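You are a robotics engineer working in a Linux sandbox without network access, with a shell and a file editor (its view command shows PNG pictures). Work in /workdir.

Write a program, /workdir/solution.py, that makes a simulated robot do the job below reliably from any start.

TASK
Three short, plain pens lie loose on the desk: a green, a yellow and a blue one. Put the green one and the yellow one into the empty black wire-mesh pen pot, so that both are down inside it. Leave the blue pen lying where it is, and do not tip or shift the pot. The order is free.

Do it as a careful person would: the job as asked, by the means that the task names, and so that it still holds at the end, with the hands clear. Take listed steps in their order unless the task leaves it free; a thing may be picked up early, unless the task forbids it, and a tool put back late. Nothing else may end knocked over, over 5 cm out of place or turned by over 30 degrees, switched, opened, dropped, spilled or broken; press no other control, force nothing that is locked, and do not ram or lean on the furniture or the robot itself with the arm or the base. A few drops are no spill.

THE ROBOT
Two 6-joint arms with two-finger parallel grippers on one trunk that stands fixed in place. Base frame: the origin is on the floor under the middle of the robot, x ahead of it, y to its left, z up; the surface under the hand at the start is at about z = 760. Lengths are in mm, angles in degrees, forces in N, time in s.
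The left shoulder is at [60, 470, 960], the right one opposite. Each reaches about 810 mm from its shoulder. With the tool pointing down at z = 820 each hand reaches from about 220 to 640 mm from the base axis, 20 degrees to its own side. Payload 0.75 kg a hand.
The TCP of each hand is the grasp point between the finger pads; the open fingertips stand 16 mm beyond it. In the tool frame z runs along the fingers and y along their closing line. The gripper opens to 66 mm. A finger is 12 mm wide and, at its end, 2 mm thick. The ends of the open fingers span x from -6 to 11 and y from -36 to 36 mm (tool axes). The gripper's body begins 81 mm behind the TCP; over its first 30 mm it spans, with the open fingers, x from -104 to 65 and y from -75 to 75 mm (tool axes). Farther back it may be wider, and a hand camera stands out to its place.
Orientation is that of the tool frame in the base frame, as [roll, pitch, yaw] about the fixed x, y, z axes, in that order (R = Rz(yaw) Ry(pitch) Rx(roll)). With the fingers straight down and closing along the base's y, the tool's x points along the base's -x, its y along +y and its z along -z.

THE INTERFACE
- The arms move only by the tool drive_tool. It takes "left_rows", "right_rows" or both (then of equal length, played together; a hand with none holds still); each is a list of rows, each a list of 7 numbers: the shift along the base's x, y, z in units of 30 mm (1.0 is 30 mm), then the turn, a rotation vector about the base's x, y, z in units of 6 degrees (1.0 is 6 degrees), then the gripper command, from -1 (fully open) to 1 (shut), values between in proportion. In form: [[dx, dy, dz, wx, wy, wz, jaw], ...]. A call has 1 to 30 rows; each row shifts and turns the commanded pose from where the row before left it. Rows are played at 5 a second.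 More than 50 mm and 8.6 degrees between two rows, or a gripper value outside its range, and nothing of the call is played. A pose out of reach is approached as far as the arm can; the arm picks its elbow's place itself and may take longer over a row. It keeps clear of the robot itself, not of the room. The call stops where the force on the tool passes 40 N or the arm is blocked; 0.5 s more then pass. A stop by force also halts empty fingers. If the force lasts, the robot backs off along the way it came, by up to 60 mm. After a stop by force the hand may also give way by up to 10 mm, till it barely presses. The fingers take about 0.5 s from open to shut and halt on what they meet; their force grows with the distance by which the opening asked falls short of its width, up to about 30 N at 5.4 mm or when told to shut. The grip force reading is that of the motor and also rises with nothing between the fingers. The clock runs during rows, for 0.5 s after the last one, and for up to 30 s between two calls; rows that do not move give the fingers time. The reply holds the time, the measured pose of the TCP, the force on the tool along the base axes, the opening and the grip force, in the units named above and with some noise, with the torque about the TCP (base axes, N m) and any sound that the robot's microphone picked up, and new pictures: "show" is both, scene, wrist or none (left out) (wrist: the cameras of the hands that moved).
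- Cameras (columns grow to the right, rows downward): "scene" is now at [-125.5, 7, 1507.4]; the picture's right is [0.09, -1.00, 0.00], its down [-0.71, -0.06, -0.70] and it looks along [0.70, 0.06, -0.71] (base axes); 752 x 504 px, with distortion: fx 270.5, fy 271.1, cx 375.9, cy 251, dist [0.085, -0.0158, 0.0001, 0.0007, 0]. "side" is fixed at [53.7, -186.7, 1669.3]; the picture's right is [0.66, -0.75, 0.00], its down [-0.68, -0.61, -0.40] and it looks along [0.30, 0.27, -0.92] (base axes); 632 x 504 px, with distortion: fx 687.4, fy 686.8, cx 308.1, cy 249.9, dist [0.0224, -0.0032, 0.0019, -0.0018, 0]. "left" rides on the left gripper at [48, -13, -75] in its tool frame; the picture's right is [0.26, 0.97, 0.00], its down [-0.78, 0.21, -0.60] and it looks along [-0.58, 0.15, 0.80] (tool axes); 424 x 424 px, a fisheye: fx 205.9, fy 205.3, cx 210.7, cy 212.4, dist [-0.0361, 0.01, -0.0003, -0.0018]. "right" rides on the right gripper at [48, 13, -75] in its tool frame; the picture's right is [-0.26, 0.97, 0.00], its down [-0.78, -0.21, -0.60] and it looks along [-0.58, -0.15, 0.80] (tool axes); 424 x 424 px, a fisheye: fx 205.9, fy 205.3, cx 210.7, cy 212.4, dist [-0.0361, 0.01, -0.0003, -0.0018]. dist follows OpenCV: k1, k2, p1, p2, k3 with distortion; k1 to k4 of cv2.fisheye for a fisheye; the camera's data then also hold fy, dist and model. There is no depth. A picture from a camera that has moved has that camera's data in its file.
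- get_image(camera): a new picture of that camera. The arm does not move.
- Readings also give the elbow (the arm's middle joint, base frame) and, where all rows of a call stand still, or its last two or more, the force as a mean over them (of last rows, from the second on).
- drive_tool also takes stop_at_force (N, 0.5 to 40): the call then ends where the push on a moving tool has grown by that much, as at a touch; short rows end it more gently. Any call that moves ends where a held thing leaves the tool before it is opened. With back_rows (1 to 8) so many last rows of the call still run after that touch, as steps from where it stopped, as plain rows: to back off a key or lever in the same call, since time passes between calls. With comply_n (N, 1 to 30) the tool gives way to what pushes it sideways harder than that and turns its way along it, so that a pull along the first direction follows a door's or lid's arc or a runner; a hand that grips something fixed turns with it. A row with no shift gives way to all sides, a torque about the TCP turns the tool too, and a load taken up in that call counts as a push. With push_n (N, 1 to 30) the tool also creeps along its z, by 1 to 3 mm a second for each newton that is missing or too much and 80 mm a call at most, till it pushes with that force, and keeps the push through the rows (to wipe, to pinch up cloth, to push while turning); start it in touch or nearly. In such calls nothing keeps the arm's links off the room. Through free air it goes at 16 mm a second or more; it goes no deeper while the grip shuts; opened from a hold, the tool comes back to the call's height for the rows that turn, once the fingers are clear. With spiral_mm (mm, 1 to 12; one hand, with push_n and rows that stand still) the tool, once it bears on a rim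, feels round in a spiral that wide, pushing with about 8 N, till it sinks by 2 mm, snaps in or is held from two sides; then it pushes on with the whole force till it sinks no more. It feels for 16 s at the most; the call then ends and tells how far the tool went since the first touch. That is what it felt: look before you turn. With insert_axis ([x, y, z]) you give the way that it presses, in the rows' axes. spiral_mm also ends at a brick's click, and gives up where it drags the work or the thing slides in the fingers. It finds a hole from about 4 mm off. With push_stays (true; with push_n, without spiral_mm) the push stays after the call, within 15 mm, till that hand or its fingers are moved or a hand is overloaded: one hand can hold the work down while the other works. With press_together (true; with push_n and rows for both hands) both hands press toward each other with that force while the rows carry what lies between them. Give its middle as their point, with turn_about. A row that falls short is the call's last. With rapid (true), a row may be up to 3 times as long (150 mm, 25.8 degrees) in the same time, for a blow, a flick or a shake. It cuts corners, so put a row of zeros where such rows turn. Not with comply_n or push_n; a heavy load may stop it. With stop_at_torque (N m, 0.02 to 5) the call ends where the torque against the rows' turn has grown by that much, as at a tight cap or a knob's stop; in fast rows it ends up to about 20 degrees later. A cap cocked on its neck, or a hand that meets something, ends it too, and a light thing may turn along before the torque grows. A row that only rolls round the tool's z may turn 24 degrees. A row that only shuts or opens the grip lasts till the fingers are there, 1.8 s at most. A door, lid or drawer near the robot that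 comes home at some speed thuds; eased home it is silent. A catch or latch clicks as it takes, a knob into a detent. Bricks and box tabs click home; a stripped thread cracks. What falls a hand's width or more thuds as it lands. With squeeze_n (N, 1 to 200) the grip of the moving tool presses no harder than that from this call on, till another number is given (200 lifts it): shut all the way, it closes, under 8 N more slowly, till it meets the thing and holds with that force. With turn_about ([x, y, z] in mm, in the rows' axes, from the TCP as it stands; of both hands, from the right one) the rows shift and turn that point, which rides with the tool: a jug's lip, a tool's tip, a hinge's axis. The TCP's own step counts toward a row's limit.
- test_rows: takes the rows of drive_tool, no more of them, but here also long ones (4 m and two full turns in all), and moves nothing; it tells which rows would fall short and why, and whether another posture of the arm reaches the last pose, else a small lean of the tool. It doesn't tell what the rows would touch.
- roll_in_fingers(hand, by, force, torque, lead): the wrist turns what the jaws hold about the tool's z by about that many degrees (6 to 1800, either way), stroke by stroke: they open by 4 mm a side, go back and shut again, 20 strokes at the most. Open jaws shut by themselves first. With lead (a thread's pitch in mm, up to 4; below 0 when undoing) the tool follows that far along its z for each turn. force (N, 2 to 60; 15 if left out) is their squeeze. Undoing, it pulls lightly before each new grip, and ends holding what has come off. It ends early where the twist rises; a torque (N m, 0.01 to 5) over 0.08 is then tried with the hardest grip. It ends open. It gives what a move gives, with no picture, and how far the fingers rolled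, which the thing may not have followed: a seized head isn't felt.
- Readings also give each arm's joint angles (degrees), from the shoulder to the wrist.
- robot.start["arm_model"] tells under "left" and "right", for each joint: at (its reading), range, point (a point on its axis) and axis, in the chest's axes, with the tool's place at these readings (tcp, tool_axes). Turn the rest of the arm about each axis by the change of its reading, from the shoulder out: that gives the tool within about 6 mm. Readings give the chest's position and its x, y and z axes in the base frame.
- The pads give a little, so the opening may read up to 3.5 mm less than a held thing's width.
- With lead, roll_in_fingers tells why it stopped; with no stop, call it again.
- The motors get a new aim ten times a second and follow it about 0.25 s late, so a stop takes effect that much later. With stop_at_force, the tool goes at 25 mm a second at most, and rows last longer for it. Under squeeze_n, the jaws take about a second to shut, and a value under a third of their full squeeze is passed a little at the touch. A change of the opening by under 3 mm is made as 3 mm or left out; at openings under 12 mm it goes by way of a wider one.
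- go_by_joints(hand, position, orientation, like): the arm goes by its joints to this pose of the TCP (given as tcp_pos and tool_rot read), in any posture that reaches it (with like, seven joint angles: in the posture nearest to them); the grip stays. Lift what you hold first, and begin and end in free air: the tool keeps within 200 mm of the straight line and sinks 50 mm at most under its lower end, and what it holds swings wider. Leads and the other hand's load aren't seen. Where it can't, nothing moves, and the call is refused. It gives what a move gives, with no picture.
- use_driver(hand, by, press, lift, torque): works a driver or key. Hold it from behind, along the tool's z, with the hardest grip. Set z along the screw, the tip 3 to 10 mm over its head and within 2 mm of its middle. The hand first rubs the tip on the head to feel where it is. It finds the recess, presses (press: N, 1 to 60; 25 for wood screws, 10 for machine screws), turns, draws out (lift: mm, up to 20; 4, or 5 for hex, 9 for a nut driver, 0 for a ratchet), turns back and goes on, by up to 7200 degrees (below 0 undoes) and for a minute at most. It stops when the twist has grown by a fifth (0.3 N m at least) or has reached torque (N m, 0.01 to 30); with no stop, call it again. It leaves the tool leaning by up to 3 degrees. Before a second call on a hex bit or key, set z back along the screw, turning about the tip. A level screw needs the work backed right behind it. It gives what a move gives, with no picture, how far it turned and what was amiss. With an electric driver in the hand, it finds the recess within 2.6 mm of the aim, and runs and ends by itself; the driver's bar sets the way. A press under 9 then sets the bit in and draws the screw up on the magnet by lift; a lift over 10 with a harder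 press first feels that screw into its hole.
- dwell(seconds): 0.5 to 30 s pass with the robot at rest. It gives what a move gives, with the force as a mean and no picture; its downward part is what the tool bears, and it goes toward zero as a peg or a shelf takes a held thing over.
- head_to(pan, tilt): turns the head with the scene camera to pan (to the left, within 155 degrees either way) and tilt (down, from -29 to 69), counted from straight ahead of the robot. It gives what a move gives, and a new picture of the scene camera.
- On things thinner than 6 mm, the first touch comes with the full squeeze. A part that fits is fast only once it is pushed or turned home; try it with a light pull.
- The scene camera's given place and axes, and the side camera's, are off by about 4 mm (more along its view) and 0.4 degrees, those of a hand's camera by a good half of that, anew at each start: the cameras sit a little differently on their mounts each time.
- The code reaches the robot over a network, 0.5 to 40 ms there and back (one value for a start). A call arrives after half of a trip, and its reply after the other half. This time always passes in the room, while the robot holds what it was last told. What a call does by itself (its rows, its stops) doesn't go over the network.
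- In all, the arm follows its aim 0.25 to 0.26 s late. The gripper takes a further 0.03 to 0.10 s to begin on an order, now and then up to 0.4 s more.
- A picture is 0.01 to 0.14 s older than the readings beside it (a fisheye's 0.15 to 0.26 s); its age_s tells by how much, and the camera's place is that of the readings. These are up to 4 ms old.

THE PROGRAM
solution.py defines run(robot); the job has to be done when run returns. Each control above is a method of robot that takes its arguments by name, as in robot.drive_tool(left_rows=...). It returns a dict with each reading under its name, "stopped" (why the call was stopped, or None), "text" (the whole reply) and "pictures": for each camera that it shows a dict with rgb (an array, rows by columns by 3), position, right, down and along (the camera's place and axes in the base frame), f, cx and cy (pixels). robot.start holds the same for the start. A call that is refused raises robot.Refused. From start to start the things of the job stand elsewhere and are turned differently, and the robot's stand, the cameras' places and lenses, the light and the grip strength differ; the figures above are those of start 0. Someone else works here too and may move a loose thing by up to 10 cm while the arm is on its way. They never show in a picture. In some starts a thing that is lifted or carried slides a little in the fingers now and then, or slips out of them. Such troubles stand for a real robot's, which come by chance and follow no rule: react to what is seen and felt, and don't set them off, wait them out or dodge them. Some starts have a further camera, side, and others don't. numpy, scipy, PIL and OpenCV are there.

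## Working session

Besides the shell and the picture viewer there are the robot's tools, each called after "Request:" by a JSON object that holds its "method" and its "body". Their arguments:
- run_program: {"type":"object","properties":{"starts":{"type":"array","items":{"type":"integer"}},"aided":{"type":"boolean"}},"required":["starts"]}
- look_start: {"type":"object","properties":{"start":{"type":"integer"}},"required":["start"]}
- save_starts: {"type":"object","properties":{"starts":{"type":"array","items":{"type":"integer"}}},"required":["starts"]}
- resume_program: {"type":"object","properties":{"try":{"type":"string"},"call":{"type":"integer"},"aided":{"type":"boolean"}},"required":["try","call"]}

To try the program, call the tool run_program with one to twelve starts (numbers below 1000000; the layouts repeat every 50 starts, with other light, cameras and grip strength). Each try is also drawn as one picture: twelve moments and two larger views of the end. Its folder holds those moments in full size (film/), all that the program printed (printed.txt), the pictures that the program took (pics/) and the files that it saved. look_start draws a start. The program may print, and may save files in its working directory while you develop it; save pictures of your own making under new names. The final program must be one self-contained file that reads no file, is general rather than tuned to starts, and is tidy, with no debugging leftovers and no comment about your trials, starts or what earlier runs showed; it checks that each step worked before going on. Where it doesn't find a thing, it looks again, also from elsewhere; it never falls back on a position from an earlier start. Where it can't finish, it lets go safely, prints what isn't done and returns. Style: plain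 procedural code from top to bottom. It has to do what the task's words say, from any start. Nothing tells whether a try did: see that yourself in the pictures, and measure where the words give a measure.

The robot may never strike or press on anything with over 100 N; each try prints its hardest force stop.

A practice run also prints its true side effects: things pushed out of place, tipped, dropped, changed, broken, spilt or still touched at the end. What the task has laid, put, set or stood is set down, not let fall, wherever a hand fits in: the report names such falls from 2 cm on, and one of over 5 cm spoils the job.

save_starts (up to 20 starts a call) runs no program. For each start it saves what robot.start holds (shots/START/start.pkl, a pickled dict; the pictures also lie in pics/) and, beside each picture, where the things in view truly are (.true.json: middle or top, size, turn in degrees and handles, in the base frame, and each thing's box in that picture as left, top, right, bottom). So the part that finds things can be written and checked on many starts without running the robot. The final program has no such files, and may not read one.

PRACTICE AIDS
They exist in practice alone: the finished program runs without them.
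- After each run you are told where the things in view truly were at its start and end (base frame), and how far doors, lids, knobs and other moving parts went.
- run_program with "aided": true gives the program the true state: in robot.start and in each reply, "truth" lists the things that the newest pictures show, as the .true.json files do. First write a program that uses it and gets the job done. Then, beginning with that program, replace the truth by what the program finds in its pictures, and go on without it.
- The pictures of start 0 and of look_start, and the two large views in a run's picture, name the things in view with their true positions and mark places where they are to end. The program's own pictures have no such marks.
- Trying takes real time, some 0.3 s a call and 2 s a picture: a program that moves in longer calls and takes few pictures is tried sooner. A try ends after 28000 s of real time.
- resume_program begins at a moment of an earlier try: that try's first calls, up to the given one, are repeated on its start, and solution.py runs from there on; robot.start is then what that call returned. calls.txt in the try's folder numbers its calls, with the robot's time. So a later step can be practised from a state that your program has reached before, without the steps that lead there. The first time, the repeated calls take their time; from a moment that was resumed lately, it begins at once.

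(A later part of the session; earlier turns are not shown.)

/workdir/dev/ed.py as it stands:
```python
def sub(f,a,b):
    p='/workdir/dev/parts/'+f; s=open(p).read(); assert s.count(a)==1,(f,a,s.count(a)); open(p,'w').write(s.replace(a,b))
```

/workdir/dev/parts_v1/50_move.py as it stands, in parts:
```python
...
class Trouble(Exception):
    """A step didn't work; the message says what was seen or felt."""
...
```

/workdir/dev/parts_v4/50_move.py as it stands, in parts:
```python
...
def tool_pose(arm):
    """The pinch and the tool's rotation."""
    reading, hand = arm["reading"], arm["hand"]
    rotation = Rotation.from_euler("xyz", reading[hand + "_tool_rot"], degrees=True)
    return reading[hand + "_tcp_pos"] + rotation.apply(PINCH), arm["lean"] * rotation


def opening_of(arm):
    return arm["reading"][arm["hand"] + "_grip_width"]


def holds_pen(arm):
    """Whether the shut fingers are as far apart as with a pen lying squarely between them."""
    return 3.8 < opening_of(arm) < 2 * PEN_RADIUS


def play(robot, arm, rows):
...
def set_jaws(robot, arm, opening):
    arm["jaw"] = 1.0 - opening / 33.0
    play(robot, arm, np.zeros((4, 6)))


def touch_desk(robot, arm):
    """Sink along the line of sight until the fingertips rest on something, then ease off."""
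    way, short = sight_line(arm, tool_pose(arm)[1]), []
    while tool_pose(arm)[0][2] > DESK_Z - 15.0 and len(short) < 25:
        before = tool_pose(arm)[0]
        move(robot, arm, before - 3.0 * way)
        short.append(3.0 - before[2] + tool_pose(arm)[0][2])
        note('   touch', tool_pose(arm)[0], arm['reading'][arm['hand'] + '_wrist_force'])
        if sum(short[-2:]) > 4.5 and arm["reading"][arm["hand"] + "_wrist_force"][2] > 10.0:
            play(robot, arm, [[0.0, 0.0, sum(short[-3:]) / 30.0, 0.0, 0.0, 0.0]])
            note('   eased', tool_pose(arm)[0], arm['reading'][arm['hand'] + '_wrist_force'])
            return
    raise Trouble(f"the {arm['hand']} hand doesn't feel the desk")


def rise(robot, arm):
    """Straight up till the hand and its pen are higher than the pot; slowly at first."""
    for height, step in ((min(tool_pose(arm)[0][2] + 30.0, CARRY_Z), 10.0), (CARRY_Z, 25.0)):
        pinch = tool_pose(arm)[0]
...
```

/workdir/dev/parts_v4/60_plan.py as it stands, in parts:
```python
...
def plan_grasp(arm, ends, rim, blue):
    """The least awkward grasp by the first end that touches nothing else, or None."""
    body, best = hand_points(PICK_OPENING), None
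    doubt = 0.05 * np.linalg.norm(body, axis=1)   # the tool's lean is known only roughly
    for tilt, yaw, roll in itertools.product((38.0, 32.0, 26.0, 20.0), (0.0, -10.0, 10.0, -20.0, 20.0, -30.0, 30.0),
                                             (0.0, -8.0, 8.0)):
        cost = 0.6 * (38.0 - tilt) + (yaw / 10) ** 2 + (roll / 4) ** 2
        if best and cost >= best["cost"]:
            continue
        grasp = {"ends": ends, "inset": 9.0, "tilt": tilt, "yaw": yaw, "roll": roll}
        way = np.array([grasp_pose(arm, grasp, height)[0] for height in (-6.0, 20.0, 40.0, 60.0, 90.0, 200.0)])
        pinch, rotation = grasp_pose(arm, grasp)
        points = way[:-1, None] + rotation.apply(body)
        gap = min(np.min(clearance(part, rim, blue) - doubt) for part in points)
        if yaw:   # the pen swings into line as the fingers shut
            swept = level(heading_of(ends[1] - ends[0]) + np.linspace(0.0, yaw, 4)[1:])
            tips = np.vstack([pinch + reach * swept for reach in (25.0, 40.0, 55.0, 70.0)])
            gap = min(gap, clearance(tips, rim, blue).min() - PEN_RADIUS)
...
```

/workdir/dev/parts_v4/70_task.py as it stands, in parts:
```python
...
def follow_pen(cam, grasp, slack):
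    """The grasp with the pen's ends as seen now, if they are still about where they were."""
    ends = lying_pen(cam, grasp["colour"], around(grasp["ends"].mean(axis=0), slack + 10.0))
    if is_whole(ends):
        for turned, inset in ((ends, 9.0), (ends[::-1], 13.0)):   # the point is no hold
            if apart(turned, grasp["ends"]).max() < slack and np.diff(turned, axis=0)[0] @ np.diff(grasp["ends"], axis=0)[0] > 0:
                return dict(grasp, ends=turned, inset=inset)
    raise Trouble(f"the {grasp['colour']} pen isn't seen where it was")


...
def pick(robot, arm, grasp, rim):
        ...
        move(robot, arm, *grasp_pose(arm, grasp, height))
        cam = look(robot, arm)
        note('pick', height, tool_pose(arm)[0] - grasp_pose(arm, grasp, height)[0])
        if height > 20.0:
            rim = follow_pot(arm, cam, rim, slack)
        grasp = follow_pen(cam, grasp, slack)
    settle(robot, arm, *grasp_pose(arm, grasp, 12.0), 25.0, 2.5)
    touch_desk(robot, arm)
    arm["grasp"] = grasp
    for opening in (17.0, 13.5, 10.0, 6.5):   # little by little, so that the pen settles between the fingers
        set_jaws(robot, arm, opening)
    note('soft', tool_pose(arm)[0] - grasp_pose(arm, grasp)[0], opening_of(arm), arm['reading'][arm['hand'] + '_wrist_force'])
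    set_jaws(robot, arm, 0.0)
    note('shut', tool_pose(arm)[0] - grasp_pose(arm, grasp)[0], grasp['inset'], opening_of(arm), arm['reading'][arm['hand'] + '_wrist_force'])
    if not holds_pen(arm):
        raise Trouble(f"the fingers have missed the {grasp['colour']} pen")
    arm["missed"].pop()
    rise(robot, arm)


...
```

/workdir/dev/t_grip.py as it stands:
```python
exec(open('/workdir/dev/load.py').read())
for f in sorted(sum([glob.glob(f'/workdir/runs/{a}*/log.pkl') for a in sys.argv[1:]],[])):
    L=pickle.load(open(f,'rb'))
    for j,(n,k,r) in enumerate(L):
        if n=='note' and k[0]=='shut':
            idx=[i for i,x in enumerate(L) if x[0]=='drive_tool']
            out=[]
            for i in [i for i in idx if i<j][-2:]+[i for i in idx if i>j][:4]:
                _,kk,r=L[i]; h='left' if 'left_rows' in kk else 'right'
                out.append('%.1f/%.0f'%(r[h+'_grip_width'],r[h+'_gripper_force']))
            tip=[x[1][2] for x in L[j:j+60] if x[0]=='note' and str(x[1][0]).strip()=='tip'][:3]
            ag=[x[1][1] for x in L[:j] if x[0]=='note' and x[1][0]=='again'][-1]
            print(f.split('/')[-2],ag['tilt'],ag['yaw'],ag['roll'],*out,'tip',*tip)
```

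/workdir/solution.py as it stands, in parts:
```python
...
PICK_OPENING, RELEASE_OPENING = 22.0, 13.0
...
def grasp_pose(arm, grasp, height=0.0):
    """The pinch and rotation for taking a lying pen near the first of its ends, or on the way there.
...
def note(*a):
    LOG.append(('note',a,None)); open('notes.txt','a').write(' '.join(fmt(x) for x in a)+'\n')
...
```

Request:
{"method": "run_program", "body": {"starts": [52,2,17,102,50,58,61,63,64,65], "aided": true}}

```text
start 52: the program ran to its end; ended at 211 s after 110 calls; force stops 0; side effects: none; picture: runs/026_start52/film.png
truly, at the start (base frame, mm): green mini pen middle [450.0, -120.0, 763.0], turned -70.0 degrees; pen pot middle [387.0, 57.0, 809.0], turned 92.0 degrees; yellow mini pen middle [450.0, 120.0, 763.0], turned -110.0 degrees; blue mini pen middle [450.0, 220.0, 763.0], turned -110.0 degrees; floral pocket mirror middle [591.0, -145.0, 765.0], turned -130.0 degrees; grey floral bag clip lever middle [620.0, -232.0, 781.0], turned to -0.0 degrees (shut 0.0, open 20.0); grey floral bag clip middle [622.0, -230.0, 775.0], turned -55.0 degrees; lemon print bag clip lever middle [627.0, -268.0, 781.0], turned to -0.0 degrees (shut 0.0, open 20.0); lemon print bag clip middle [630.0, -267.0, 775.0], turned -69.0 degrees; paste brush middle [373.0, 400.0, 765.0], turned -90.0 degrees; order pad middle [635.0, 40.0, 764.0], turned -86.0 degrees; pink flower magnet middle [688.0, -202.0, 783.0], turned -90.0 degrees; yellow flower magnet middle [686.0, -226.0, 783.0], turned -90.0 degrees; cream note card middle [590.0, 190.0, 761.0], turned -90.0 degrees
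truly, at the end (base frame, mm): green mini pen middle [387.0, 56.0, 783.0], turned 163.0 degrees; pen pot middle [387.0, 57.0, 809.0], turned 92.0 degrees; yellow mini pen middle [380.0, 51.0, 786.0], turned 35.0 degrees; paste brush middle [373.0, 400.0, 765.0], turned -90.0 degrees; blue mini pen middle [450.0, 220.0, 763.0], turned -110.0 degrees; ink pad lid middle [584.0, 380.0, 775.0], turned to -0.0 degrees (shut 0.0, open 178.0); ink pad middle [584.0, 380.0, 767.0], turned -90.0 degrees; long marker cap middle [621.0, -368.0, 775.0], turned 83.0 degrees; lemon print bag clip lever middle [627.0, -268.0, 781.0], turned to -0.0 degrees (shut 0.0, open 20.0); grey floral bag clip lever middle [620.0, -232.0, 781.0], turned to -0.0 degrees (shut 0.0, open 20.0); lemon print bag clip middle [630.0, -267.0, 775.0], turned -69.0 degrees; grey floral bag clip middle [622.0, -230.0, 775.0], turned -55.0 degrees; rubber stamp middle [600.0, 490.0, 799.0], turned -90.0 degrees; cream note card middle [590.0, 190.0, 761.0], turned -90.0 degrees; floral pocket mirror middle [591.0, -145.0, 765.0], turned -130.0 degrees; lilac crystal pen middle [655.0, -352.0, 774.0], turned 85.0 degrees
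truly, parts that move: grey floral bag clip lever turns from 0 (shut) to 20 (open) degrees: -0 at the start, -0 to -0 on the way, -0 at the end; lemon print bag clip lever turns from 0 (shut) to 20 (open) degrees: -0 at the start, -0 to -0 on the way, -0 at the end; ink pad lid turns from 0 (shut) to 178 (open) degrees: -0 at the start, -0 to -0 on the way, -0 at the end; top left drawer cabinet drawer slides from 0 (shut) to 315 (open) mm: 0 at the start, 0 to 0 on the way, 0 at the end
Done: the green and the yellow pen are in the pot.

start 2: the program ran to its end; ended at 335 s after 176 calls; force stops 0; side effects: none; picture: runs/026_start2/film.png
truly, at the start (base frame, mm): green mini pen middle [450.0, -120.0, 763.0], turned -70.0 degrees; pen pot middle [387.0, 57.0, 809.0], turned 92.0 degrees; yellow mini pen middle [450.0, 120.0, 763.0], turned -110.0 degrees; blue mini pen middle [450.0, 220.0, 763.0], turned -110.0 degrees; paste brush middle [373.0, 400.0, 765.0], turned -90.0 degrees; floral pocket mirror middle [591.0, -145.0, 765.0], turned -130.0 degrees; cream note card middle [590.0, 190.0, 761.0], turned -90.0 degrees; lemon print bag clip lever middle [627.0, -268.0, 781.0], turned to -0.0 degrees (shut 0.0, open 20.0); lemon print bag clip middle [630.0, -267.0, 775.0], turned -69.0 degrees; order pad middle [635.0, 40.0, 764.0], turned -86.0 degrees; ink pad lid middle [584.0, 380.0, 775.0], turned to -0.0 degrees (shut 0.0, open 178.0); ink pad middle [584.0, 380.0, 767.0], turned -90.0 degrees; paper flower middle [640.0, 285.0, 760.0], turned -80.0 degrees; pink flower magnet middle [688.0, -202.0, 783.0], turned -90.0 degrees
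truly, at the end (base frame, mm): green mini pen middle [387.0, 57.0, 783.0], turned 163.0 degrees; pen pot middle [387.0, 57.0, 809.0], turned 92.0 degrees; yellow mini pen middle [381.0, 52.0, 786.0], turned -92.0 degrees; paste brush middle [373.0, 400.0, 765.0], turned -90.0 degrees; blue mini pen middle [450.0, 220.0, 763.0], turned -110.0 degrees; ink pad lid middle [584.0, 380.0, 775.0], turned to -0.0 degrees (shut 0.0, open 178.0); ink pad middle [584.0, 380.0, 767.0], turned -90.0 degrees; long marker cap middle [621.0, -368.0, 775.0], turned 83.0 degrees; lemon print bag clip lever middle [627.0, -268.0, 781.0], turned to -0.0 degrees (shut 0.0, open 20.0); grey floral bag clip lever middle [620.0, -232.0, 781.0], turned to -0.0 degrees (shut 0.0, open 20.0); lemon print bag clip middle [630.0, -267.0, 775.0], turned -69.0 degrees; rubber stamp middle [600.0, 490.0, 799.0], turned -90.0 degrees; cream note card middle [590.0, 190.0, 761.0], turned -90.0 degrees; lilac crystal pen middle [655.0, -352.0, 774.0], turned 85.0 degrees; floral pocket mirror middle [591.0, -145.0, 765.0], turned -130.0 degrees; paper flower middle [640.0, 285.0, 760.0], turned -80.0 degrees
truly, parts that move: lemon print bag clip lever turns from 0 (shut) to 20 (open) degrees: -0 at the start, -0 to -0 on the way, -0 at the end; ink pad lid turns from 0 (shut) to 178 (open) degrees: -0 at the start, -0 to -0 on the way, -0 at the end; grey floral bag clip lever turns from 0 (shut) to 20 (open) degrees: -0 at the start, -0 to -0 on the way, -0 at the end; correction tape supply reel turns from 0 (shut) to 360 (open) degrees: -0 at the start, -0 to -0 on the way, -0 at the end; top left drawer cabinet drawer slides from 0 (shut) to 315 (open) mm: 0 at the start, 0 to 0 on the way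, 0 at the end
Looking again: the left arm stopped: stopped in row 3 (left hand): the held thing left the tool; the commanded pose is now the measured one.
Looking again: the left arm stopped: stopped in row 3 (left hand): the held thing left the tool; the commanded pose is now the measured one.
Done: the green and the yellow pen are in the pot.

start 17: the program ran to its end; ended at 201 s after 107 calls; force stops 0; side effects: none; picture: runs/026_start17/film.png
truly, at the start (base frame, mm): green mini pen middle [450.0, -70.0, 763.0], turned -70.0 degrees; pen pot middle [387.0, 5.0, 809.0], turned 21.0 degrees; yellow mini pen middle [450.0, 170.0, 763.0], turned -110.0 degrees; blue mini pen middle [450.0, 270.0, 763.0], turned -110.0 degrees; cream note card middle [590.0, 240.0, 761.0], turned -90.0 degrees; order pad middle [635.0, 90.0, 764.0], turned -86.0 degrees; paste brush middle [373.0, 450.0, 765.0], turned -90.0 degrees; floral pocket mirror middle [591.0, -95.0, 765.0], turned -130.0 degrees
truly, at the end (base frame, mm): green mini pen middle [387.0, 5.0, 783.0], turned -116.0 degrees; pen pot middle [387.0, 5.0, 809.0], turned 21.0 degrees; yellow mini pen middle [381.0, -1.0, 787.0], turned 59.0 degrees; paste brush middle [373.0, 450.0, 765.0], turned -90.0 degrees; blue mini pen middle [450.0, 270.0, 763.0], turned -110.0 degrees; ink pad lid middle [584.0, 430.0, 775.0], turned to -0.0 degrees (shut 0.0, open 178.0); ink pad middle [584.0, 430.0, 767.0], turned -90.0 degrees; cream note card middle [590.0, 240.0, 761.0], turned -90.0 degrees; lemon print bag clip lever middle [627.0, -218.0, 781.0], turned to -0.0 degrees (shut 0.0, open 20.0); grey floral bag clip lever middle [620.0, -182.0, 781.0], turned to -0.0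 degrees (shut 0.0, open 20.0); paper flower middle [640.0, 335.0, 760.0], turned -80.0 degrees; lilac crystal pen middle [655.0, -302.0, 774.0], turned 85.0 degrees; white pencil middle [675.0, -313.0, 774.0], turned 83.0 degrees; rubber stamp middle [600.0, 540.0, 799.0], turned -90.0 degrees; teal highlighter middle [679.0, -270.0, 776.0], turned 82.0 degrees; floral click pen middle [666.0, -256.0, 774.0], turned 85.0 degrees
truly, parts that move: ink pad lid turns from 0 (shut) to 178 (open) degrees: -0 at the start, -0 to -0 on the way, -0 at the end; lemon print bag clip lever turns from 0 (shut) to 20 (open) degrees: -0 at the start, -0 to -0 on the way, -0 at the end; correction tape supply reel turns from 0 (shut) to 360 (open) degrees: -0 at the start, -0 to -0 on the way, -0 at the end; grey floral bag clip lever turns from 0 (shut) to 20 (open) degrees: -0 at the start, -0 to -0 on the way, -0 at the end; top left drawer cabinet drawer slides from 0 (shut) to 315 (open) mm: 0 at the start, 0 to 0 on the way, 0 at the end
Done: the green and the yellow pen are in the pot.

start 102: the program ran to its end; ended at 206 s after 109 calls; force stops 0; side effects: none; picture: runs/026_start102/film.png
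truly, at the start (base frame, mm): green mini pen middle [450.0, -120.0, 763.0], turned -70.0 degrees; pen pot middle [387.0, 57.0, 809.0], turned 92.0 degrees; yellow mini pen middle [450.0, 120.0, 763.0], turned -110.0 degrees; blue mini pen middle [450.0, 220.0, 763.0], turned -110.0 degrees; floral pocket mirror middle [591.0, -145.0, 765.0], turned -130.0 degrees; grey floral bag clip lever middle [620.0, -232.0, 781.0], turned to -0.0 degrees (shut 0.0, open 20.0); grey floral bag clip middle [622.0, -230.0, 775.0], turned -55.0 degrees; lemon print bag clip lever middle [627.0, -268.0, 781.0], turned to -0.0 degrees (shut 0.0, open 20.0); lemon print bag clip middle [630.0, -267.0, 775.0], turned -69.0 degrees; paste brush middle [373.0, 400.0, 765.0], turned -90.0 degrees
truly, at the end (base frame, mm): green mini pen middle [390.0, 53.0, 785.0], turned 148.0 degrees; pen pot middle [387.0, 57.0, 809.0], turned 92.0 degrees; yellow mini pen middle [380.0, 56.0, 785.0], turned 18.0 degrees; paste brush middle [373.0, 400.0, 765.0], turned -90.0 degrees; blue mini pen middle [450.0, 220.0, 763.0], turned -110.0 degrees; ink pad lid middle [584.0, 380.0, 775.0], turned to -0.0 degrees (shut 0.0, open 178.0); ink pad middle [584.0, 380.0, 767.0], turned -90.0 degrees; long marker cap middle [621.0, -368.0, 775.0], turned 83.0 degrees; lemon print bag clip lever middle [627.0, -268.0, 781.0], turned to -0.0 degrees (shut 0.0, open 20.0); grey floral bag clip lever middle [620.0, -232.0, 781.0], turned to -0.0 degrees (shut 0.0, open 20.0); lemon print bag clip middle [630.0, -267.0, 775.0], turned -69.0 degrees; grey floral bag clip middle [622.0, -230.0, 775.0], turned -55.0 degrees; rubber stamp middle [600.0, 490.0, 799.0], turned -90.0 degrees; cream note card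 middle [590.0, 190.0, 761.0], turned -90.0 degrees; floral pocket mirror middle [591.0, -145.0, 765.0], turned -130.0 degrees; lilac crystal pen middle [655.0, -352.0, 774.0], turned 85.0 degrees
truly, parts that move: grey floral bag clip lever turns from 0 (shut) to 20 (open) degrees: -0 at the start, -0 to -0 on the way, -0 at the end; lemon print bag clip lever turns from 0 (shut) to 20 (open) degrees: -0 at the start, -0 to -0 on the way, -0 at the end; ink pad lid turns from 0 (shut) to 178 (open) degrees: -0 at the start, -0 to -0 on the way, -0 at the end; correction tape supply reel turns from 0 (shut) to 360 (open) degrees: -0 at the start, -0 to -0 on the way, -0 at the end; top left drawer cabinet drawer slides from 0 (shut) to 315 (open) mm: 0 at the start, 0 to 0 on the way, 0 at the end
Done: the green and the yellow pen are in the pot.

start 50: the program ran to its end; ended at 201 s after 111 calls; force stops 0; side effects: none; picture: runs/026_start50/film.png
truly, at the start (base frame, mm): green mini pen middle [400.0, -120.0, 763.0], turned -70.0 degrees; pen pot middle [356.0, 36.0, 809.0], turned -93.0 degrees; yellow mini pen middle [400.0, 120.0, 763.0], turned -110.0 degrees; blue mini pen middle [400.0, 220.0, 763.0], turned -110.0 degrees; floral pocket mirror middle [541.0, -145.0, 765.0], turned -130.0 degrees; cream note card middle [540.0, 190.0, 761.0], turned -90.0 degrees; paste brush middle [323.0, 400.0, 765.0], turned -90.0 degrees; lemon print bag clip lever middle [577.0, -268.0, 781.0], turned to -0.0 degrees (shut 0.0, open 20.0); lemon print bag clip middle [580.0, -267.0, 775.0], turned -69.0 degrees; order pad middle [585.0, 40.0, 764.0], turned -86.0 degrees; ink pad lid middle [534.0, 380.0, 775.0], turned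 to -0.0 degrees (shut 0.0, open 178.0); paper flower middle [590.0, 285.0, 760.0], turned -80.0 degrees; ink pad middle [534.0, 380.0, 767.0], turned -90.0 degrees; pink flower magnet middle [638.0, -202.0, 783.0], turned -90.0 degrees; yellow flower magnet middle [636.0, -226.0, 783.0], turned -90.0 degrees; green note card middle [640.0, 190.0, 761.0], turned -90.0 degrees
truly, at the end (base frame, mm): green mini pen middle [357.0, 35.0, 784.0], turned 142.0 degrees; pen pot middle [356.0, 36.0, 809.0], turned -93.0 degrees; yellow mini pen middle [349.0, 31.0, 786.0], turned -147.0 degrees; paste brush middle [323.0, 400.0, 765.0], turned -90.0 degrees; blue mini pen middle [400.0, 220.0, 763.0], turned -110.0 degrees; ink pad lid middle [534.0, 380.0, 775.0], turned to -0.0 degrees (shut 0.0, open 178.0); ink pad middle [534.0, 380.0, 767.0], turned -90.0 degrees; long marker cap middle [571.0, -368.0, 775.0], turned 83.0 degrees; lemon print bag clip lever middle [577.0, -268.0, 781.0], turned to -0.0 degrees (shut 0.0, open 20.0); grey floral bag clip lever middle [570.0, -232.0, 781.0], turned to -0.0 degrees (shut 0.0, open 20.0); lemon print bag clip middle [580.0, -267.0, 775.0], turned -69.0 degrees; rubber stamp middle [550.0, 490.0, 799.0], turned -90.0 degrees; cream note card middle [540.0, 190.0, 761.0], turned -90.0 degrees; paper flower middle [590.0, 285.0, 760.0], turned -80.0 degrees; lilac crystal pen middle [605.0, -352.0, 774.0], turned 85.0 degrees; floral pocket mirror middle [541.0, -145.0, 765.0], turned -130.0 degrees
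truly, parts that move: lemon print bag clip lever turns from 0 (shut) to 20 (open) degrees: -0 at the start, -0 to -0 on the way, -0 at the end; ink pad lid turns from 0 (shut) to 178 (open) degrees: -0 at the start, -0 to -0 on the way, -0 at the end; grey floral bag clip lever turns from 0 (shut) to 20 (open) degrees: -0 at the start, -0 to -0 on the way, -0 at the end; top left drawer cabinet drawer slides from 0 (shut) to 315 (open) mm: 0 at the start, 0 to 0 on the way, 0 at the end
Done: the green and the yellow pen are in the pot.

start 58: the program ran to its end; ended at 198 s after 107 calls; force stops 0; side effects: none; picture: runs/026_start58/film.png
truly, at the start (base frame, mm): green mini pen middle [400.0, -120.0, 763.0], turned -70.0 degrees; pen pot middle [387.0, 13.0, 809.0], turned -169.0 degrees; yellow mini pen middle [400.0, 120.0, 763.0], turned -110.0 degrees; blue mini pen middle [400.0, 220.0, 763.0], turned -110.0 degrees; cream note card middle [540.0, 190.0, 761.0], turned -90.0 degrees; paste brush middle [323.0, 400.0, 765.0], turned -90.0 degrees; order pad middle [585.0, 40.0, 764.0], turned -86.0 degrees; ink pad lid middle [534.0, 380.0, 775.0], turned to -0.0 degrees (shut 0.0, open 178.0); paper flower middle [590.0, 285.0, 760.0], turned -80.0 degrees; ink pad middle [534.0, 380.0, 767.0], turned -90.0 degrees; green note card middle [640.0, 190.0, 761.0], turned -90.0 degrees; floral pocket mirror middle [541.0, -145.0, 765.0], turned -130.0 degrees
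truly, at the end (base frame, mm): green mini pen middle [386.0, 13.0, 784.0], turned 132.0 degrees; pen pot middle [387.0, 13.0, 809.0], turned -169.0 degrees; yellow mini pen middle [379.0, 10.0, 785.0], turned -27.0 degrees; paste brush middle [323.0, 400.0, 765.0], turned -90.0 degrees; blue mini pen middle [400.0, 220.0, 763.0], turned -110.0 degrees; ink pad lid middle [534.0, 380.0, 775.0], turned to -0.0 degrees (shut 0.0, open 178.0); ink pad middle [534.0, 380.0, 767.0], turned -90.0 degrees; long marker cap middle [571.0, -368.0, 775.0], turned 83.0 degrees; lemon print bag clip lever middle [577.0, -268.0, 781.0], turned to -0.0 degrees (shut 0.0, open 20.0); grey floral bag clip lever middle [569.0, -232.0, 781.0], turned to -0.0 degrees (shut 0.0, open 20.0); lemon print bag clip middle [580.0, -267.0, 775.0], turned -69.0 degrees; grey floral bag clip middle [571.0, -230.0, 775.0], turned -55.0 degrees; rubber stamp middle [550.0, 490.0, 799.0], turned -90.0 degrees; cream note card middle [540.0, 190.0, 761.0], turned -90.0 degrees; lilac crystal pen middle [605.0, -352.0, 774.0], turned 85.0 degrees; paper flower middle [590.0, 285.0, 760.0], turned -80.0 degrees
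truly, parts that move: ink pad lid turns from 0 (shut) to 178 (open) degrees: -0 at the start, -0 to -0 on the way, -0 at the end; lemon print bag clip lever turns from 0 (shut) to 20 (open) degrees: -0 at the start, -0 to -0 on the way, -0 at the end; grey floral bag clip lever turns from 0 (shut) to 20 (open) degrees: -0 at the start, -0 to -0 on the way, -0 at the end
Done: the green and the yellow pen are in the pot.

start 61: the program ran to its end; ended at 201 s after 109 calls; force stops 0; side effects: none; picture: runs/026_start61/film.png
truly, at the start (base frame, mm): green mini pen middle [400.0, -120.0, 763.0], turned -70.0 degrees; pen pot middle [366.0, 30.0, 809.0], turned -165.0 degrees; yellow mini pen middle [400.0, 120.0, 763.0], turned -110.0 degrees; blue mini pen middle [400.0, 220.0, 763.0], turned -110.0 degrees; cream note card middle [540.0, 190.0, 761.0], turned -90.0 degrees; order pad middle [585.0, 40.0, 764.0], turned -86.0 degrees; paste brush middle [323.0, 400.0, 765.0], turned -90.0 degrees; floral pocket mirror middle [541.0, -145.0, 765.0], turned -130.0 degrees; paper flower middle [590.0, 285.0, 760.0], turned -80.0 degrees; grey floral bag clip lever middle [569.0, -232.0, 781.0], turned to -0.0 degrees (shut 0.0, open 20.0); ink pad lid middle [534.0, 380.0, 775.0], turned to -0.0 degrees (shut 0.0, open 178.0); green note card middle [640.0, 190.0, 761.0], turned -90.0 degrees; ink pad middle [534.0, 380.0, 767.0], turned -90.0 degrees; lemon print bag clip lever middle [577.0, -268.0, 781.0], turned to -0.0 degrees (shut 0.0, open 20.0); lemon print bag clip middle [580.0, -267.0, 775.0], turned -69.0 degrees
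truly, at the end (base frame, mm): green mini pen middle [366.0, 29.0, 783.0], turned 106.0 degrees; pen pot middle [366.0, 30.0, 809.0], turned -165.0 degrees; yellow mini pen middle [359.0, 26.0, 785.0], turned 78.0 degrees; paste brush middle [323.0, 400.0, 765.0], turned -90.0 degrees; blue mini pen middle [400.0, 220.0, 763.0], turned -110.0 degrees; ink pad lid middle [534.0, 380.0, 775.0], turned to -0.0 degrees (shut 0.0, open 178.0); ink pad middle [534.0, 380.0, 767.0], turned -90.0 degrees; long marker cap middle [571.0, -368.0, 775.0], turned 83.0 degrees; lemon print bag clip lever middle [577.0, -268.0, 781.0], turned to -0.0 degrees (shut 0.0, open 20.0); grey floral bag clip lever middle [569.0, -232.0, 781.0], turned to -0.0 degrees (shut 0.0, open 20.0); lemon print bag clip middle [580.0, -267.0, 775.0], turned -69.0 degrees; rubber stamp middle [550.0, 490.0, 799.0], turned -90.0 degrees; cream note card middle [540.0, 190.0, 761.0], turned -90.0 degrees; lilac crystal pen middle [605.0, -352.0, 774.0], turned 85.0 degrees; paper flower middle [590.0, 285.0, 760.0], turned -80.0 degrees; floral pocket mirror middle [541.0, -145.0, 765.0], turned -130.0 degrees
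truly, parts that move: grey floral bag clip lever turns from 0 (shut) to 20 (open) degrees: -0 at the start, -0 to -0 on the way, -0 at the end; ink pad lid turns from 0 (shut) to 178 (open) degrees: -0 at the start, -0 to -0 on the way, -0 at the end; lemon print bag clip lever turns from 0 (shut) to 20 (open) degrees: -0 at the start, -0 to -0 on the way, -0 at the end; top left drawer cabinet drawer slides from 0 (shut) to 315 (open) mm: 0 at the start, 0 to 0 on the way, 0 at the end
Done: the green and the yellow pen are in the pot.

start 63: the program ran to its end; ended at 218 s after 114 calls; force stops 0; side effects: none; picture: runs/026_start63/film.png
truly, at the start (base frame, mm): green mini pen middle [400.0, -170.0, 763.0], turned -70.0 degrees; pen pot middle [320.0, -90.0, 809.0], turned 48.0 degrees; yellow mini pen middle [400.0, 70.0, 763.0], turned -110.0 degrees; blue mini pen middle [400.0, 170.0, 763.0], turned -110.0 degrees; floral pocket mirror middle [541.0, -195.0, 765.0], turned -130.0 degrees; grey floral bag clip lever middle [570.0, -282.0, 781.0], turned to -0.0 degrees (shut 0.0, open 20.0); lemon print bag clip lever middle [577.0, -318.0, 781.0], turned to -0.0 degrees (shut 0.0, open 20.0); long marker cap middle [571.0, -418.0, 775.0], turned 83.0 degrees; paste brush middle [323.0, 350.0, 765.0], turned -90.0 degrees; cream note card middle [540.0, 140.0, 761.0], turned -90.0 degrees; floral click pen middle [616.0, -356.0, 774.0], turned 85.0 degrees; teal highlighter middle [629.0, -370.0, 776.0], turned 82.0 degrees; lilac crystal pen middle [605.0, -402.0, 774.0], turned 85.0 degrees; correction tape supply reel middle [641.0, -334.0, 775.0], turned to -0.0 degrees (shut 0.0, open 360.0); mint sticky note pad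 middle [654.0, -267.0, 774.0], turned -85.0 degrees; flower charm middle [668.0, -273.0, 785.0], turned -90.0 degrees
truly, at the end (base frame, mm): green mini pen middle [320.0, -90.0, 783.0], turned -101.0 degrees; pen pot middle [320.0, -90.0, 809.0], turned 48.0 degrees; yellow mini pen middle [312.0, -94.0, 786.0], turned 19.0 degrees; paste brush middle [323.0, 350.0, 765.0], turned -90.0 degrees; blue mini pen middle [400.0, 170.0, 763.0], turned -110.0 degrees; ink pad lid middle [534.0, 330.0, 775.0], turned to -0.0 degrees (shut 0.0, open 178.0); ink pad middle [534.0, 330.0, 767.0], turned -90.0 degrees; grey floral bag clip lever middle [570.0, -282.0, 781.0], turned to -0.0 degrees (shut 0.0, open 20.0); lemon print bag clip lever middle [577.0, -318.0, 781.0], turned to -0.0 degrees (shut 0.0, open 20.0); rubber stamp middle [550.0, 440.0, 799.0], turned -90.0 degrees; long marker cap middle [571.0, -418.0, 775.0], turned 83.0 degrees; floral pocket mirror middle [541.0, -195.0, 765.0], turned -130.0 degrees; lilac crystal pen middle [605.0, -402.0, 774.0], turned 85.0 degrees; teal highlighter middle [629.0, -370.0, 776.0], turned 82.0 degrees; floral click pen middle [616.0, -356.0, 774.0], turned 85.0 degrees; paper flower middle [590.0, 235.0, 760.0], turned -80.0 degrees
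truly, parts that move: grey floral bag clip lever turns from 0 (shut) to 20 (open) degrees: -0 at the start, -0 to -0 on the way, -0 at the end; lemon print bag clip lever turns from 0 (shut) to 20 (open) degrees: -0 at the start, -0 to -0 on the way, -0 at the end; correction tape supply reel turns from 0 (shut) to 360 (open) degrees: -0 at the start, -0 to -0 on the way, -0 at the end; ink pad lid turns from 0 (shut) to 178 (open) degrees: -0 at the start, -0 to -0 on the way, -0 at the end; top left drawer cabinet drawer slides from 0 (shut) to 315 (open) mm: 0 at the start, 0 to 0 on the way, 0 at the end
Looking again: the right arm stopped: stopped in row 4 (right hand): the held thing left the tool; the commanded pose is now the measured one.
Done: the green and the yellow pen are in the pot.

start 64: the program ran to its end; ended at 196 s after 105 calls; force stops 0; side effects: none; picture: runs/026_start64/film.png
truly, at the start (base frame, mm): green mini pen middle [450.0, -170.0, 763.0], turned -70.0 degrees; pen pot middle [392.0, -69.0, 809.0], turned -55.0 degrees; yellow mini pen middle [450.0, 70.0, 763.0], turned -110.0 degrees; blue mini pen middle [450.0, 170.0, 763.0], turned -110.0 degrees; paste brush middle [373.0, 350.0, 765.0], turned -90.0 degrees; cream note card middle [590.0, 140.0, 761.0], turned -90.0 degrees; floral pocket mirror middle [591.0, -195.0, 765.0], turned -130.0 degrees
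truly, at the end (base frame, mm): green mini pen middle [391.0, -68.0, 784.0], turned 151.0 degrees; pen pot middle [392.0, -69.0, 809.0], turned -55.0 degrees; yellow mini pen middle [405.0, -90.0, 803.0], turned 7.0 degrees; paste brush middle [373.0, 350.0, 765.0], turned -90.0 degrees; blue mini pen middle [450.0, 170.0, 763.0], turned -110.0 degrees; ink pad lid middle [584.0, 330.0, 775.0], turned to -0.0 degrees (shut 0.0, open 178.0); ink pad middle [584.0, 330.0, 767.0], turned -90.0 degrees; grey floral bag clip lever middle [620.0, -282.0, 781.0], turned to -0.0 degrees (shut 0.0, open 20.0); lemon print bag clip lever middle [627.0, -318.0, 781.0], turned to -0.0 degrees (shut 0.0, open 20.0); grey floral bag clip middle [622.0, -280.0, 775.0], turned -55.0 degrees; lemon print bag clip middle [630.0, -317.0, 775.0], turned -69.0 degrees; floral pocket mirror middle [591.0, -195.0, 765.0], turned -130.0 degrees; rubber stamp middle [600.0, 440.0, 799.0], turned -90.0 degrees; lilac crystal pen middle [655.0, -402.0, 774.0], turned 85.0 degrees; teal highlighter middle [679.0, -370.0, 776.0], turned 82.0 degrees; floral click pen middle [666.0, -356.0, 774.0], turned 85.0 degrees
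truly, parts that move: ink pad lid turns from 0 (shut) to 178 (open) degrees: -0 at the start, -0 to -0 on the way, -0 at the end; lemon print bag clip lever turns from 0 (shut) to 20 (open) degrees: -0 at the start, -0 to -0 on the way, -0 at the end; grey floral bag clip lever turns from 0 (shut) to 20 (open) degrees: -0 at the start, -0 to -0 on the way, -0 at the end; correction tape supply reel turns from 0 (shut) to 360 (open) degrees: -0 at the start, -0 to -0 on the way, -0 at the end; top left drawer cabinet drawer slides from 0 (shut) to 315 (open) mm: 0 at the start, 0 to 0 on the way, 0 at the end
Done: the green and the yellow pen are in the pot.

start 65: the program ran to its end; ended at 196 s after 107 calls; force stops 0; side effects: none; picture: runs/026_start65/film.png
truly, at the start (base frame, mm): green mini pen middle [400.0, -120.0, 763.0], turned -70.0 degrees; pen pot middle [425.0, -42.0, 809.0], turned 12.0 degrees; yellow mini pen middle [400.0, 120.0, 763.0], turned -110.0 degrees; blue mini pen middle [400.0, 220.0, 763.0], turned -110.0 degrees; cream note card middle [540.0, 190.0, 761.0], turned -90.0 degrees; paste brush middle [323.0, 400.0, 765.0], turned -90.0 degrees; order pad middle [585.0, 40.0, 764.0], turned -86.0 degrees; paper flower middle [590.0, 285.0, 760.0], turned -80.0 degrees; ink pad lid middle [534.0, 380.0, 775.0], turned to -0.0 degrees (shut 0.0, open 178.0); ink pad middle [534.0, 380.0, 767.0], turned -90.0 degrees; floral pocket mirror middle [541.0, -145.0, 765.0], turned -130.0 degrees; green note card middle [640.0, 190.0, 761.0], turned -90.0 degrees; grey floral bag clip lever middle [569.0, -232.0, 781.0], turned to -0.0 degrees (shut 0.0, open 20.0)
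truly, at the end (base frame, mm): green mini pen middle [426.0, -43.0, 784.0], turned 134.0 degrees; pen pot middle [425.0, -42.0, 809.0], turned 12.0 degrees; yellow mini pen middle [418.0, -47.0, 787.0], turned 49.0 degrees; paste brush middle [323.0, 400.0, 765.0], turned -90.0 degrees; blue mini pen middle [400.0, 220.0, 763.0], turned -110.0 degrees; ink pad lid middle [534.0, 380.0, 775.0], turned to -0.0 degrees (shut 0.0, open 178.0); ink pad middle [534.0, 380.0, 767.0], turned -90.0 degrees; long marker cap middle [571.0, -368.0, 775.0], turned 83.0 degrees; lemon print bag clip lever middle [577.0, -268.0, 781.0], turned to -0.0 degrees (shut 0.0, open 20.0); grey floral bag clip lever middle [569.0, -232.0, 781.0], turned to -0.0 degrees (shut 0.0, open 20.0); lemon print bag clip middle [580.0, -267.0, 775.0], turned -69.0 degrees; grey floral bag clip middle [571.0, -230.0, 775.0], turned -55.0 degrees; rubber stamp middle [550.0, 490.0, 799.0], turned -90.0 degrees; cream note card middle [540.0, 190.0, 761.0], turned -90.0 degrees; lilac crystal pen middle [605.0, -352.0, 774.0], turned 85.0 degrees; paper flower middle [590.0, 285.0, 760.0], turned -80.0 degrees
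truly, parts that move: ink pad lid turns from 0 (shut) to 178 (open) degrees: -0 at the start, -0 to -0 on the way, -0 at the end; grey floral bag clip lever turns from 0 (shut) to 20 (open) degrees: -0 at the start, -0 to -0 on the way, -0 at the end; lemon print bag clip lever turns from 0 (shut) to 20 (open) degrees: -0 at the start, -0 to -0 on the way, -0 at the end; blue pocket notebook cover turns from 0 (shut) to 175 (open) degrees: -0 at the start, -0 to -0 on the way, -0 at the end; correction tape supply reel turns from 0 (shut) to 360 (open) degrees: -0 at the start, -0 to -0 on the way, -0 at the end
Done: the green and the yellow pen are in the pot.
```

```bash
cd /workdir; python3 - <<'E'
exec(open('dev/ed.py').read())
sub('50_move.py','''    arm["jaw"] = 1.0 - opening / 33.0
    play(robot, arm, np.zeros((4, 6)))
''','''    arm["jaw"] = 1.0 - opening / 33.0
    try:
        play(robot, arm, np.zeros((4, 6)))
    except Trouble:   # a pen that shifts between the fingers ends the call early
        play(robot, arm, np.zeros((4, 6)))


def grip(robot, arm):
    """Shut the fingers round a lying pen; whether they hold it squarely and firmly.

    They shut little by little, so that the pen swings into line. If they have met
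    it askew their hold stays weak, and they take it anew.
    """
    for openings in ((17.0, 13.5, 10.0, 6.5, 0.0), (11.0, 0.0), (11.0, 0.0)):
        for opening in openings:
            set_jaws(robot, arm, opening)
        note('   grip', opening_of(arm), arm["reading"][arm["hand"] + "_gripper_force"])
        if holds_pen(arm) and arm["reading"][arm["hand"] + "_gripper_force"] > 12.0:
            return True
    set_jaws(robot, arm, PICK_OPENING)
    return False
''')
s=open('dev/parts/70_task.py').read()
a=s.index('    arm["grasp"] = grasp\n    for opening in'); b=s.index('    arm["missed"].pop()')
s=s[:a]+'''    if not grip(robot, arm):
        raise Trouble(f"the fingers have missed the {grasp['colour']} pen")
    note('shut', tool_pose(arm)[0] - grasp_pose(arm, grasp)[0], grasp['inset'], opening_of(arm), arm['reading'][arm['hand'] + '_wrist_force'])
    arm["grasp"] = grasp
'''+s[b:]
open('dev/parts/70_task.py','w').write(s)
E
sh dev/build.sh; grep -n "def pick" -A32 solution.py | tail -12; python3 dev/t_grip.py 026; python3 dev/t_calls.py 026_start2 TROUBLE 0 4 2 yellow | cut -c1-220;  python3 dev/t_calls.py 026_start2 TROUBLE 1 4 2 yellow| cut -c1-220; python3 dev/t_calls.py 026_start63 TROUBLE 0 4 2 green| cut -c1-220
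```

```text
785-    settle(robot, arm, *grasp_pose(arm, grasp, 12.0), 25.0, 2.5)
786-    touch_desk(robot, arm)
787-    if not grip(robot, arm):
788-        raise Trouble(f"the fingers have missed the {grasp['colour']} pen")
789-    note('shut', tool_pose(arm)[0] - grasp_pose(arm, grasp)[0], grasp['inset'], opening_of(arm), arm['reading'][arm['hand'] + '_wrist_force'])
790-    arm["grasp"] = grasp
791-    arm["missed"].pop()
792-    rise(robot, arm)
793-
794-
795-def put(robot, arm, rim):
796-    """Lower the held pen into the pot step by step, watching both, and let go at the bottom."""
026_start102 38.0 0.0 0.0 6.5/2 5.5/21 5.5/21 5.5/21 5.5/21 5.5/21 tip 47.0 48.0 47.0
026_start102 32.0 -30.0 -8.0 8.0/7 6.0/4 6.0/4 6.0/4 6.0/3 6.0/4 tip 54.0 53.0 53.0
026_start17 38.0 30.0 8.0 6.5/1 5.3/33 5.3/33 5.3/33 5.3/33 5.3/33 tip 50.0 49.0 50.0
026_start17 38.0 10.0 0.0 6.5/0 5.3/33 5.3/33 5.3/33 5.3/33 5.3/33 tip 48.0 49.0 48.0
026_start2 38.0 0.0 0.0 6.4/0 5.2/33 5.2/33 5.2/33 5.2/33 5.2/33 tip 48.0 49.0 48.0
026_start2 38.0 -30.0 -8.0 6.8/4 6.8/4 5.2/33 5.2/33 5.2/33 5.2/32 tip 49.0 48.0 49.0
026_start50 32.0 0.0 0.0 6.7/2 5.3/33 5.3/34 5.0/32 5.0/33 5.0/33 tip 49.0 49.0 49.0
026_start50 38.0 -10.0 8.0 6.8/1 5.2/33 5.2/33 5.2/33 5.2/32 5.2/33 tip 51.0 50.0 51.0
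026_start52 38.0 0.0 0.0 7.0/0 5.3/33 5.3/33 5.3/33 5.3/33 5.3/33 tip 46.0 46.0 45.0
026_start52 32.0 -30.0 -8.0 7.6/11 6.7/8 5.9/6 5.9/5 5.9/6 5.9/5 tip 54.0 52.0 52.0
026_start58 38.0 0.0 0.0 6.3/1 5.2/32 5.2/33 5.2/33 5.2/33 5.2/33 tip 50.0 50.0 50.0
026_start58 38.0 0.0 0.0 6.5/0 5.2/33 5.2/33 5.2/33 5.2/33 5.2/33 tip 47.0 47.0 48.0
026_start61 38.0 0.0 0.0 7.2/0 5.1/34 5.1/33 5.1/33 5.1/33 5.1/33 tip 44.0 44.0 44.0
026_start61 38.0 0.0 0.0 7.0/0 5.1/33 5.1/33 5.1/33 5.1/33 5.1/33 tip 46.0 46.0 47.0
026_start63 38.0 0.0 0.0 6.7/0 5.3/28 5.3/28 5.3/28 5.3/28 5.3/28 tip 49.0 49.0 49.0
026_start64 38.0 0.0 0.0 7.3/0 5.2/33 5.2/34 5.2/33 5.2/33 5.2/33 tip 50.0 49.0 49.0
026_start64 38.0 0.0 0.0 7.3/1 5.2/33 5.2/33 5.2/33 5.2/33 5.2/33 tip 45.0 45.0 46.0
026_start65 38.0 0.0 0.0 7.6/0 5.2/33 5.2/34 5.2/33 5.2/33 5.2/33 tip 50.0 50.0 50.0
026_start65 32.0 0.0 0.0 6.6/0 5.2/33 5.2/33 5.2/33 5.2/33 5.2/32 tip 50.0 50.0 50.0
155 l 4 cmd [0. 0. 0.] pinch [414.5 126.9 761.8] F [-3.1  4.5  4.3] w 17.2 q [ 39  32 117 118  13  56] ('pen p', [387.0, 57.0, 809.0], 760.0) ('yello', [450.0, 120.0, 763.0], 760.0)
156 l 4 cmd [0. 0. 0.] pinch [414.9 126.7 761.9] F [-2.8  3.8  5.7] w 13.2 q [ 39  32 117 118  13  56] ('pen p', [387.0, 57.0, 809.0], 760.0) ('yello', [449.0, 118.0, 763.0], 759.0)
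157 l 4 cmd [0. 0. 0.] pinch [414.5 126.6 761.7] F [-6.2  2.9  6.6] w 10.0 q [ 39  32 117 118  13  56] ('pen p', [387.0, 57.0, 809.0], 760.0) ('yello', [449.0, 118.0, 763.0], 759.0)
158 l 4 cmd [0. 0. 0.] pinch [415.6 125.5 764.9] F [ 0.8 -1.3  0. ] w 6.0 q [ 39  32 117 118  13  56] ('pen p', [387.0, 57.0, 809.0], 760.0) ('yello', [449.0, 116.0, 763.0], 759.0)
      time: 155.9
161 l 4 cmd [0. 0. 0.] pinch [415.8 125.6 766. ] F [-2.2  0.2  0.4] w 0.0 q [ 39  31 117 117  13  57] ('pen p', [387.0, 57.0, 809.0], 760.0) ('yello', [448.0, 114.0, 763.0], 759.0)
162 l 4 cmd [0. 0. 0.] pinch [416.4 125.6 766.3] F [2.6 1.3 0.2] w 12.8 q [ 39  31 117 118  13  56] ('pen p', [387.0, 57.0, 809.0], 760.0) ('yello', [447.0, 113.0, 763.0], 759.0)
218 l 4 cmd [0. 0. 0.] pinch [411.4 122.5 761.8] F [-2.3  3.1  4.1] w 17.2 q [ 39  32 116 112  13  60] ('pen p', [387.0, 57.0, 809.0], 760.0) ('yello', [447.0, 113.0, 763.0], 759.0)
219 l 4 cmd [0. 0. 0.] pinch [411.4 122.1 762. ] F [-0.3  1.7  2.6] w 13.2 q [ 40  32 116 113  13  59] ('pen p', [387.0, 57.0, 809.0], 760.0) ('yello', [447.0, 113.0, 763.0], 759.0)
220 l 4 cmd [0. 0. 0.] pinch [411.5 121.8 762. ] F [0.5 1.6 3.3] w 10.4 q [ 40  32 116 113  13  59] ('pen p', [387.0, 57.0, 809.0], 760.0) ('yello', [447.0, 111.0, 763.0], 759.0)
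221 l 4 cmd [0. 0. 0.] pinch [413.2 120.3 766.8] F [ 1.5 -2.5  0.4] w 6.0 q [ 39  32 116 113  14  59] ('pen p', [387.0, 57.0, 809.0], 760.0) ('yello', [446.0, 106.0, 763.0], 759.0)
      time: 224.1
224 l 4 cmd [0. 0. 0.] pinch [412.8 120.5 766.5] F [-1.9 -0.7 -0.5] w 0.0 q [ 39  32 116 113  14  60] ('pen p', [387.0, 57.0, 809.0], 760.0) ('yello', [445.0, 106.0, 763.0], 759.0)
225 l 4 cmd [0. 0. 0.] pinch [412.8 121.5 765.9] F [ 0.4  1.3 -0.8] w 12.8 q [ 39  32 116 112  13  60] ('pen p', [387.0, 57.0, 809.0], 760.0) ('yello', [441.0, 101.0, 763.0], 759.0)
69 r 4 cmd [0. 0. 0.] pinch [ 373.7 -184.3  763.2] F [-1.5 -5.   3. ] w 17.7 q [ 36  24 129 111  13  63] ('green', [400.0, -170.0, 763.0], 760.0) ('pen p', [320.0, -90.0, 809.0], 760.0)
70 r 4 cmd [0. 0. 0.] pinch [ 373.  -182.2  764. ] F [1.3 1.  2.4] w 13.6 q [ 37  24 129 115  13  60] ('green', [398.0, -165.0, 763.0], 759.0) ('pen p', [320.0, -90.0, 809.0], 760.0)
71 r 4 cmd [0. 0. 0.] pinch [ 372.6 -182.2  763.7] F [-2.5 -2.7  4.5] w 9.7 q [ 37  24 129 114  13  60] ('green', [398.0, -165.0, 763.0], 759.0) ('pen p', [320.0, -90.0, 809.0], 760.0)
72 r 4 cmd [0. 0. 0.] pinch [ 372.3 -181.3  764. ] F [-0.2 -2.6  1.3] w 6.4 q [ 37  24 129 113  13  61] ('green', [392.0, -156.0, 763.0], 759.0) ('pen p', [320.0, -90.0, 809.0], 760.0)
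      time: 76.9
75 r 4 cmd [0. 0. 0.] pinch [ 371.9 -180.7  764.2] F [-1.1  0.6  0.5] w 5.1 q [ 37  24 129 113  13  62] ('green', [390.0, -154.0, 763.0], 759.0) ('pen p', [320.0, -90.0, 809.0], 760.0)
76 r 6 cmd [-0.4  0.2 34.3] pinch [ 370.3 -182.1  789.4] F [ 8.6  5.8 -9.6] w 5.1 q [ 37  20 129  90  12  85] ('green', [386.0, -157.0, 787.0], 782.0) ('pen p', [320.0, -90.0, 809.0], 760.0)
```

```bash
cd /workdir; python3 - <<'E'
exec(open('dev/ed.py').read())
sub('60_plan.py','''"inset": 9.0, "tilt"''','''"inset": 9.0 + 0.2 * abs(yaw), "tilt"''')
sub('70_task.py','''        for turned, inset in ((ends, 9.0), (ends[::-1], 13.0)):   # the point is no hold
''','''        for turned, least in ((ends, 0.0), (ends[::-1], 13.0)):   # the point is no hold
''')
sub('70_task.py','''return dict(grasp, ends=turned, inset=inset)''','''return dict(grasp, ends=turned, inset=max(grasp["inset"], least))''')
E
sh dev/build.sh; cat dev/summ.py | head -30; grep -l "yaw=-\?[23]0" runs/02[3-6]*/notes.txt | xargs grep -H "again.*yaw=-\?[23]0" | cut -c1-120
```

```text
import sys,glob,pickle,numpy as np,re
for run in sorted(sum([glob.glob(f'/workdir/runs/{a}*') for a in sys.argv[1:]],[]),key=lambda r:(r.split('/')[-1][:3],int(r.split('start')[-1]))):
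    try: L=pickle.load(open(run+'/log.pkl','rb'))
    except Exception as e: print(run,e); continue
    T0={};T={};ev=[]
    for n,k,r in L:
        if n=='note':
            if k[0]=='TROUBLE': ev.append('T:'+re.sub(r'stopped in row (\d+) \(\w+ hand\):',r'r\1',k[1])[:60].replace('the ',''))
            if k[0]=='release': ev.append('rel%d/%d'%(k[1]['tilt'],k[1]['fall']))
            if k[0]=='shut': ev.append('w%.1f'%k[3])
            if 'Traceback' in str(k[0]): ev.append('CRASH')
            continue
        for t in r.get('truth') or []:
            T[t['name']]=t; T0.setdefault(t['name'],t)
    out=[]
    if 'pen pot' in T:
        pot=np.array(T['pen pot']['centre'])
        out.append('pot(%d,%d) d%.1f'%(*T0['pen pot']['centre'][:2],np.linalg.norm(pot-T0['pen pot']['centre'])))
        for c in('green','yellow'):
            p=np.array(T[c+' mini pen']['centre']); out.append(c[0]+('IN' if np.linalg.norm((p-pot)[:2])<34 and p[2]<815 else '--OUT--'))
        out.append('blue d%.0f'%np.linalg.norm(np.array(T['blue mini pen']['centre'])-T0['blue mini pen']['centre']))
    print(run.split('/')[-1],*out,'|',' '.join(ev))
runs/023_start17/notes.txt:again inset=9.0 tilt=38.0 yaw=30.0 roll=8.0 cost=16.79 gap=30.18 colour=green
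runs/023_start2/notes.txt:again inset=9.0 tilt=32.0 yaw=-30.0 roll=-8.0 cost=23.99 gap=13.12 colour=yellow
runs/023_start2/notes.txt:again inset=9.0 tilt=38.0 yaw=-20.0 roll=-8.0 cost=10.66 gap=17.07 colour=yellow
runs/024_start17/notes.txt:again inset=9.0 tilt=38.0 yaw=30.0 roll=8.0 cost=16.77 gap=30.51 colour=green
runs/024_start52/notes.txt:again inset=9.0 tilt=32.0 yaw=-30.0 roll=-8.0 cost=22.46 gap=14.1 colour=yellow
runs/024_start52/notes.txt:again inset=9.0 tilt=38.0 yaw=-30.0 roll=-8.0 cost=14.42 gap=21.15 colour=yellow
runs/025_start2/notes.txt:again inset=9.0 tilt=32.0 yaw=-30.0 roll=-8.0 cost=21.82 gap=14.76 colour=yellow
runs/025_start52/notes.txt:again inset=9.0 tilt=32.0 yaw=-30.0 roll=-8.0 cost=23.47 gap=13.26 colour=yellow
runs/025_start55/notes.txt:again inset=9.0 tilt=32.0 yaw=-20.0 roll=-8.0 cost=13.65 gap=16.02 colour=yellow
runs/026_start102/notes.txt:again inset=9.0 tilt=32.0 yaw=-30.0 roll=-8.0 cost=24.99 gap=12.46 colour=yellow
runs/026_start17/notes.txt:again inset=9.0 tilt=38.0 yaw=30.0 roll=8.0 cost=17.24 gap=30.0 colour=green
runs/026_start2/notes.txt:again inset=9.0 tilt=38.0 yaw=-30.0 roll=-8.0 cost=20.02 gap=16.17 colour=yellow
runs/026_start2/notes.txt:again inset=9.0 tilt=38.0 yaw=-30.0 roll=-8.0 cost=26.74 gap=12.33 colour=yellow
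runs/026_start2/notes.txt:again inset=9.0 tilt=38.0 yaw=-30.0 roll=-8.0 cost=28.79 gap=8.34 colour=yellow
runs/026_start52/notes.txt:again inset=9.0 tilt=32.0 yaw=-30.0 roll=-8.0 cost=23.91 gap=14.14 colour=yellow
runs/026_start63/notes.txt:again inset=9.0 tilt=32.0 yaw=30.0 roll=8.0 cost=19.58 gap=25.44 colour=green
```

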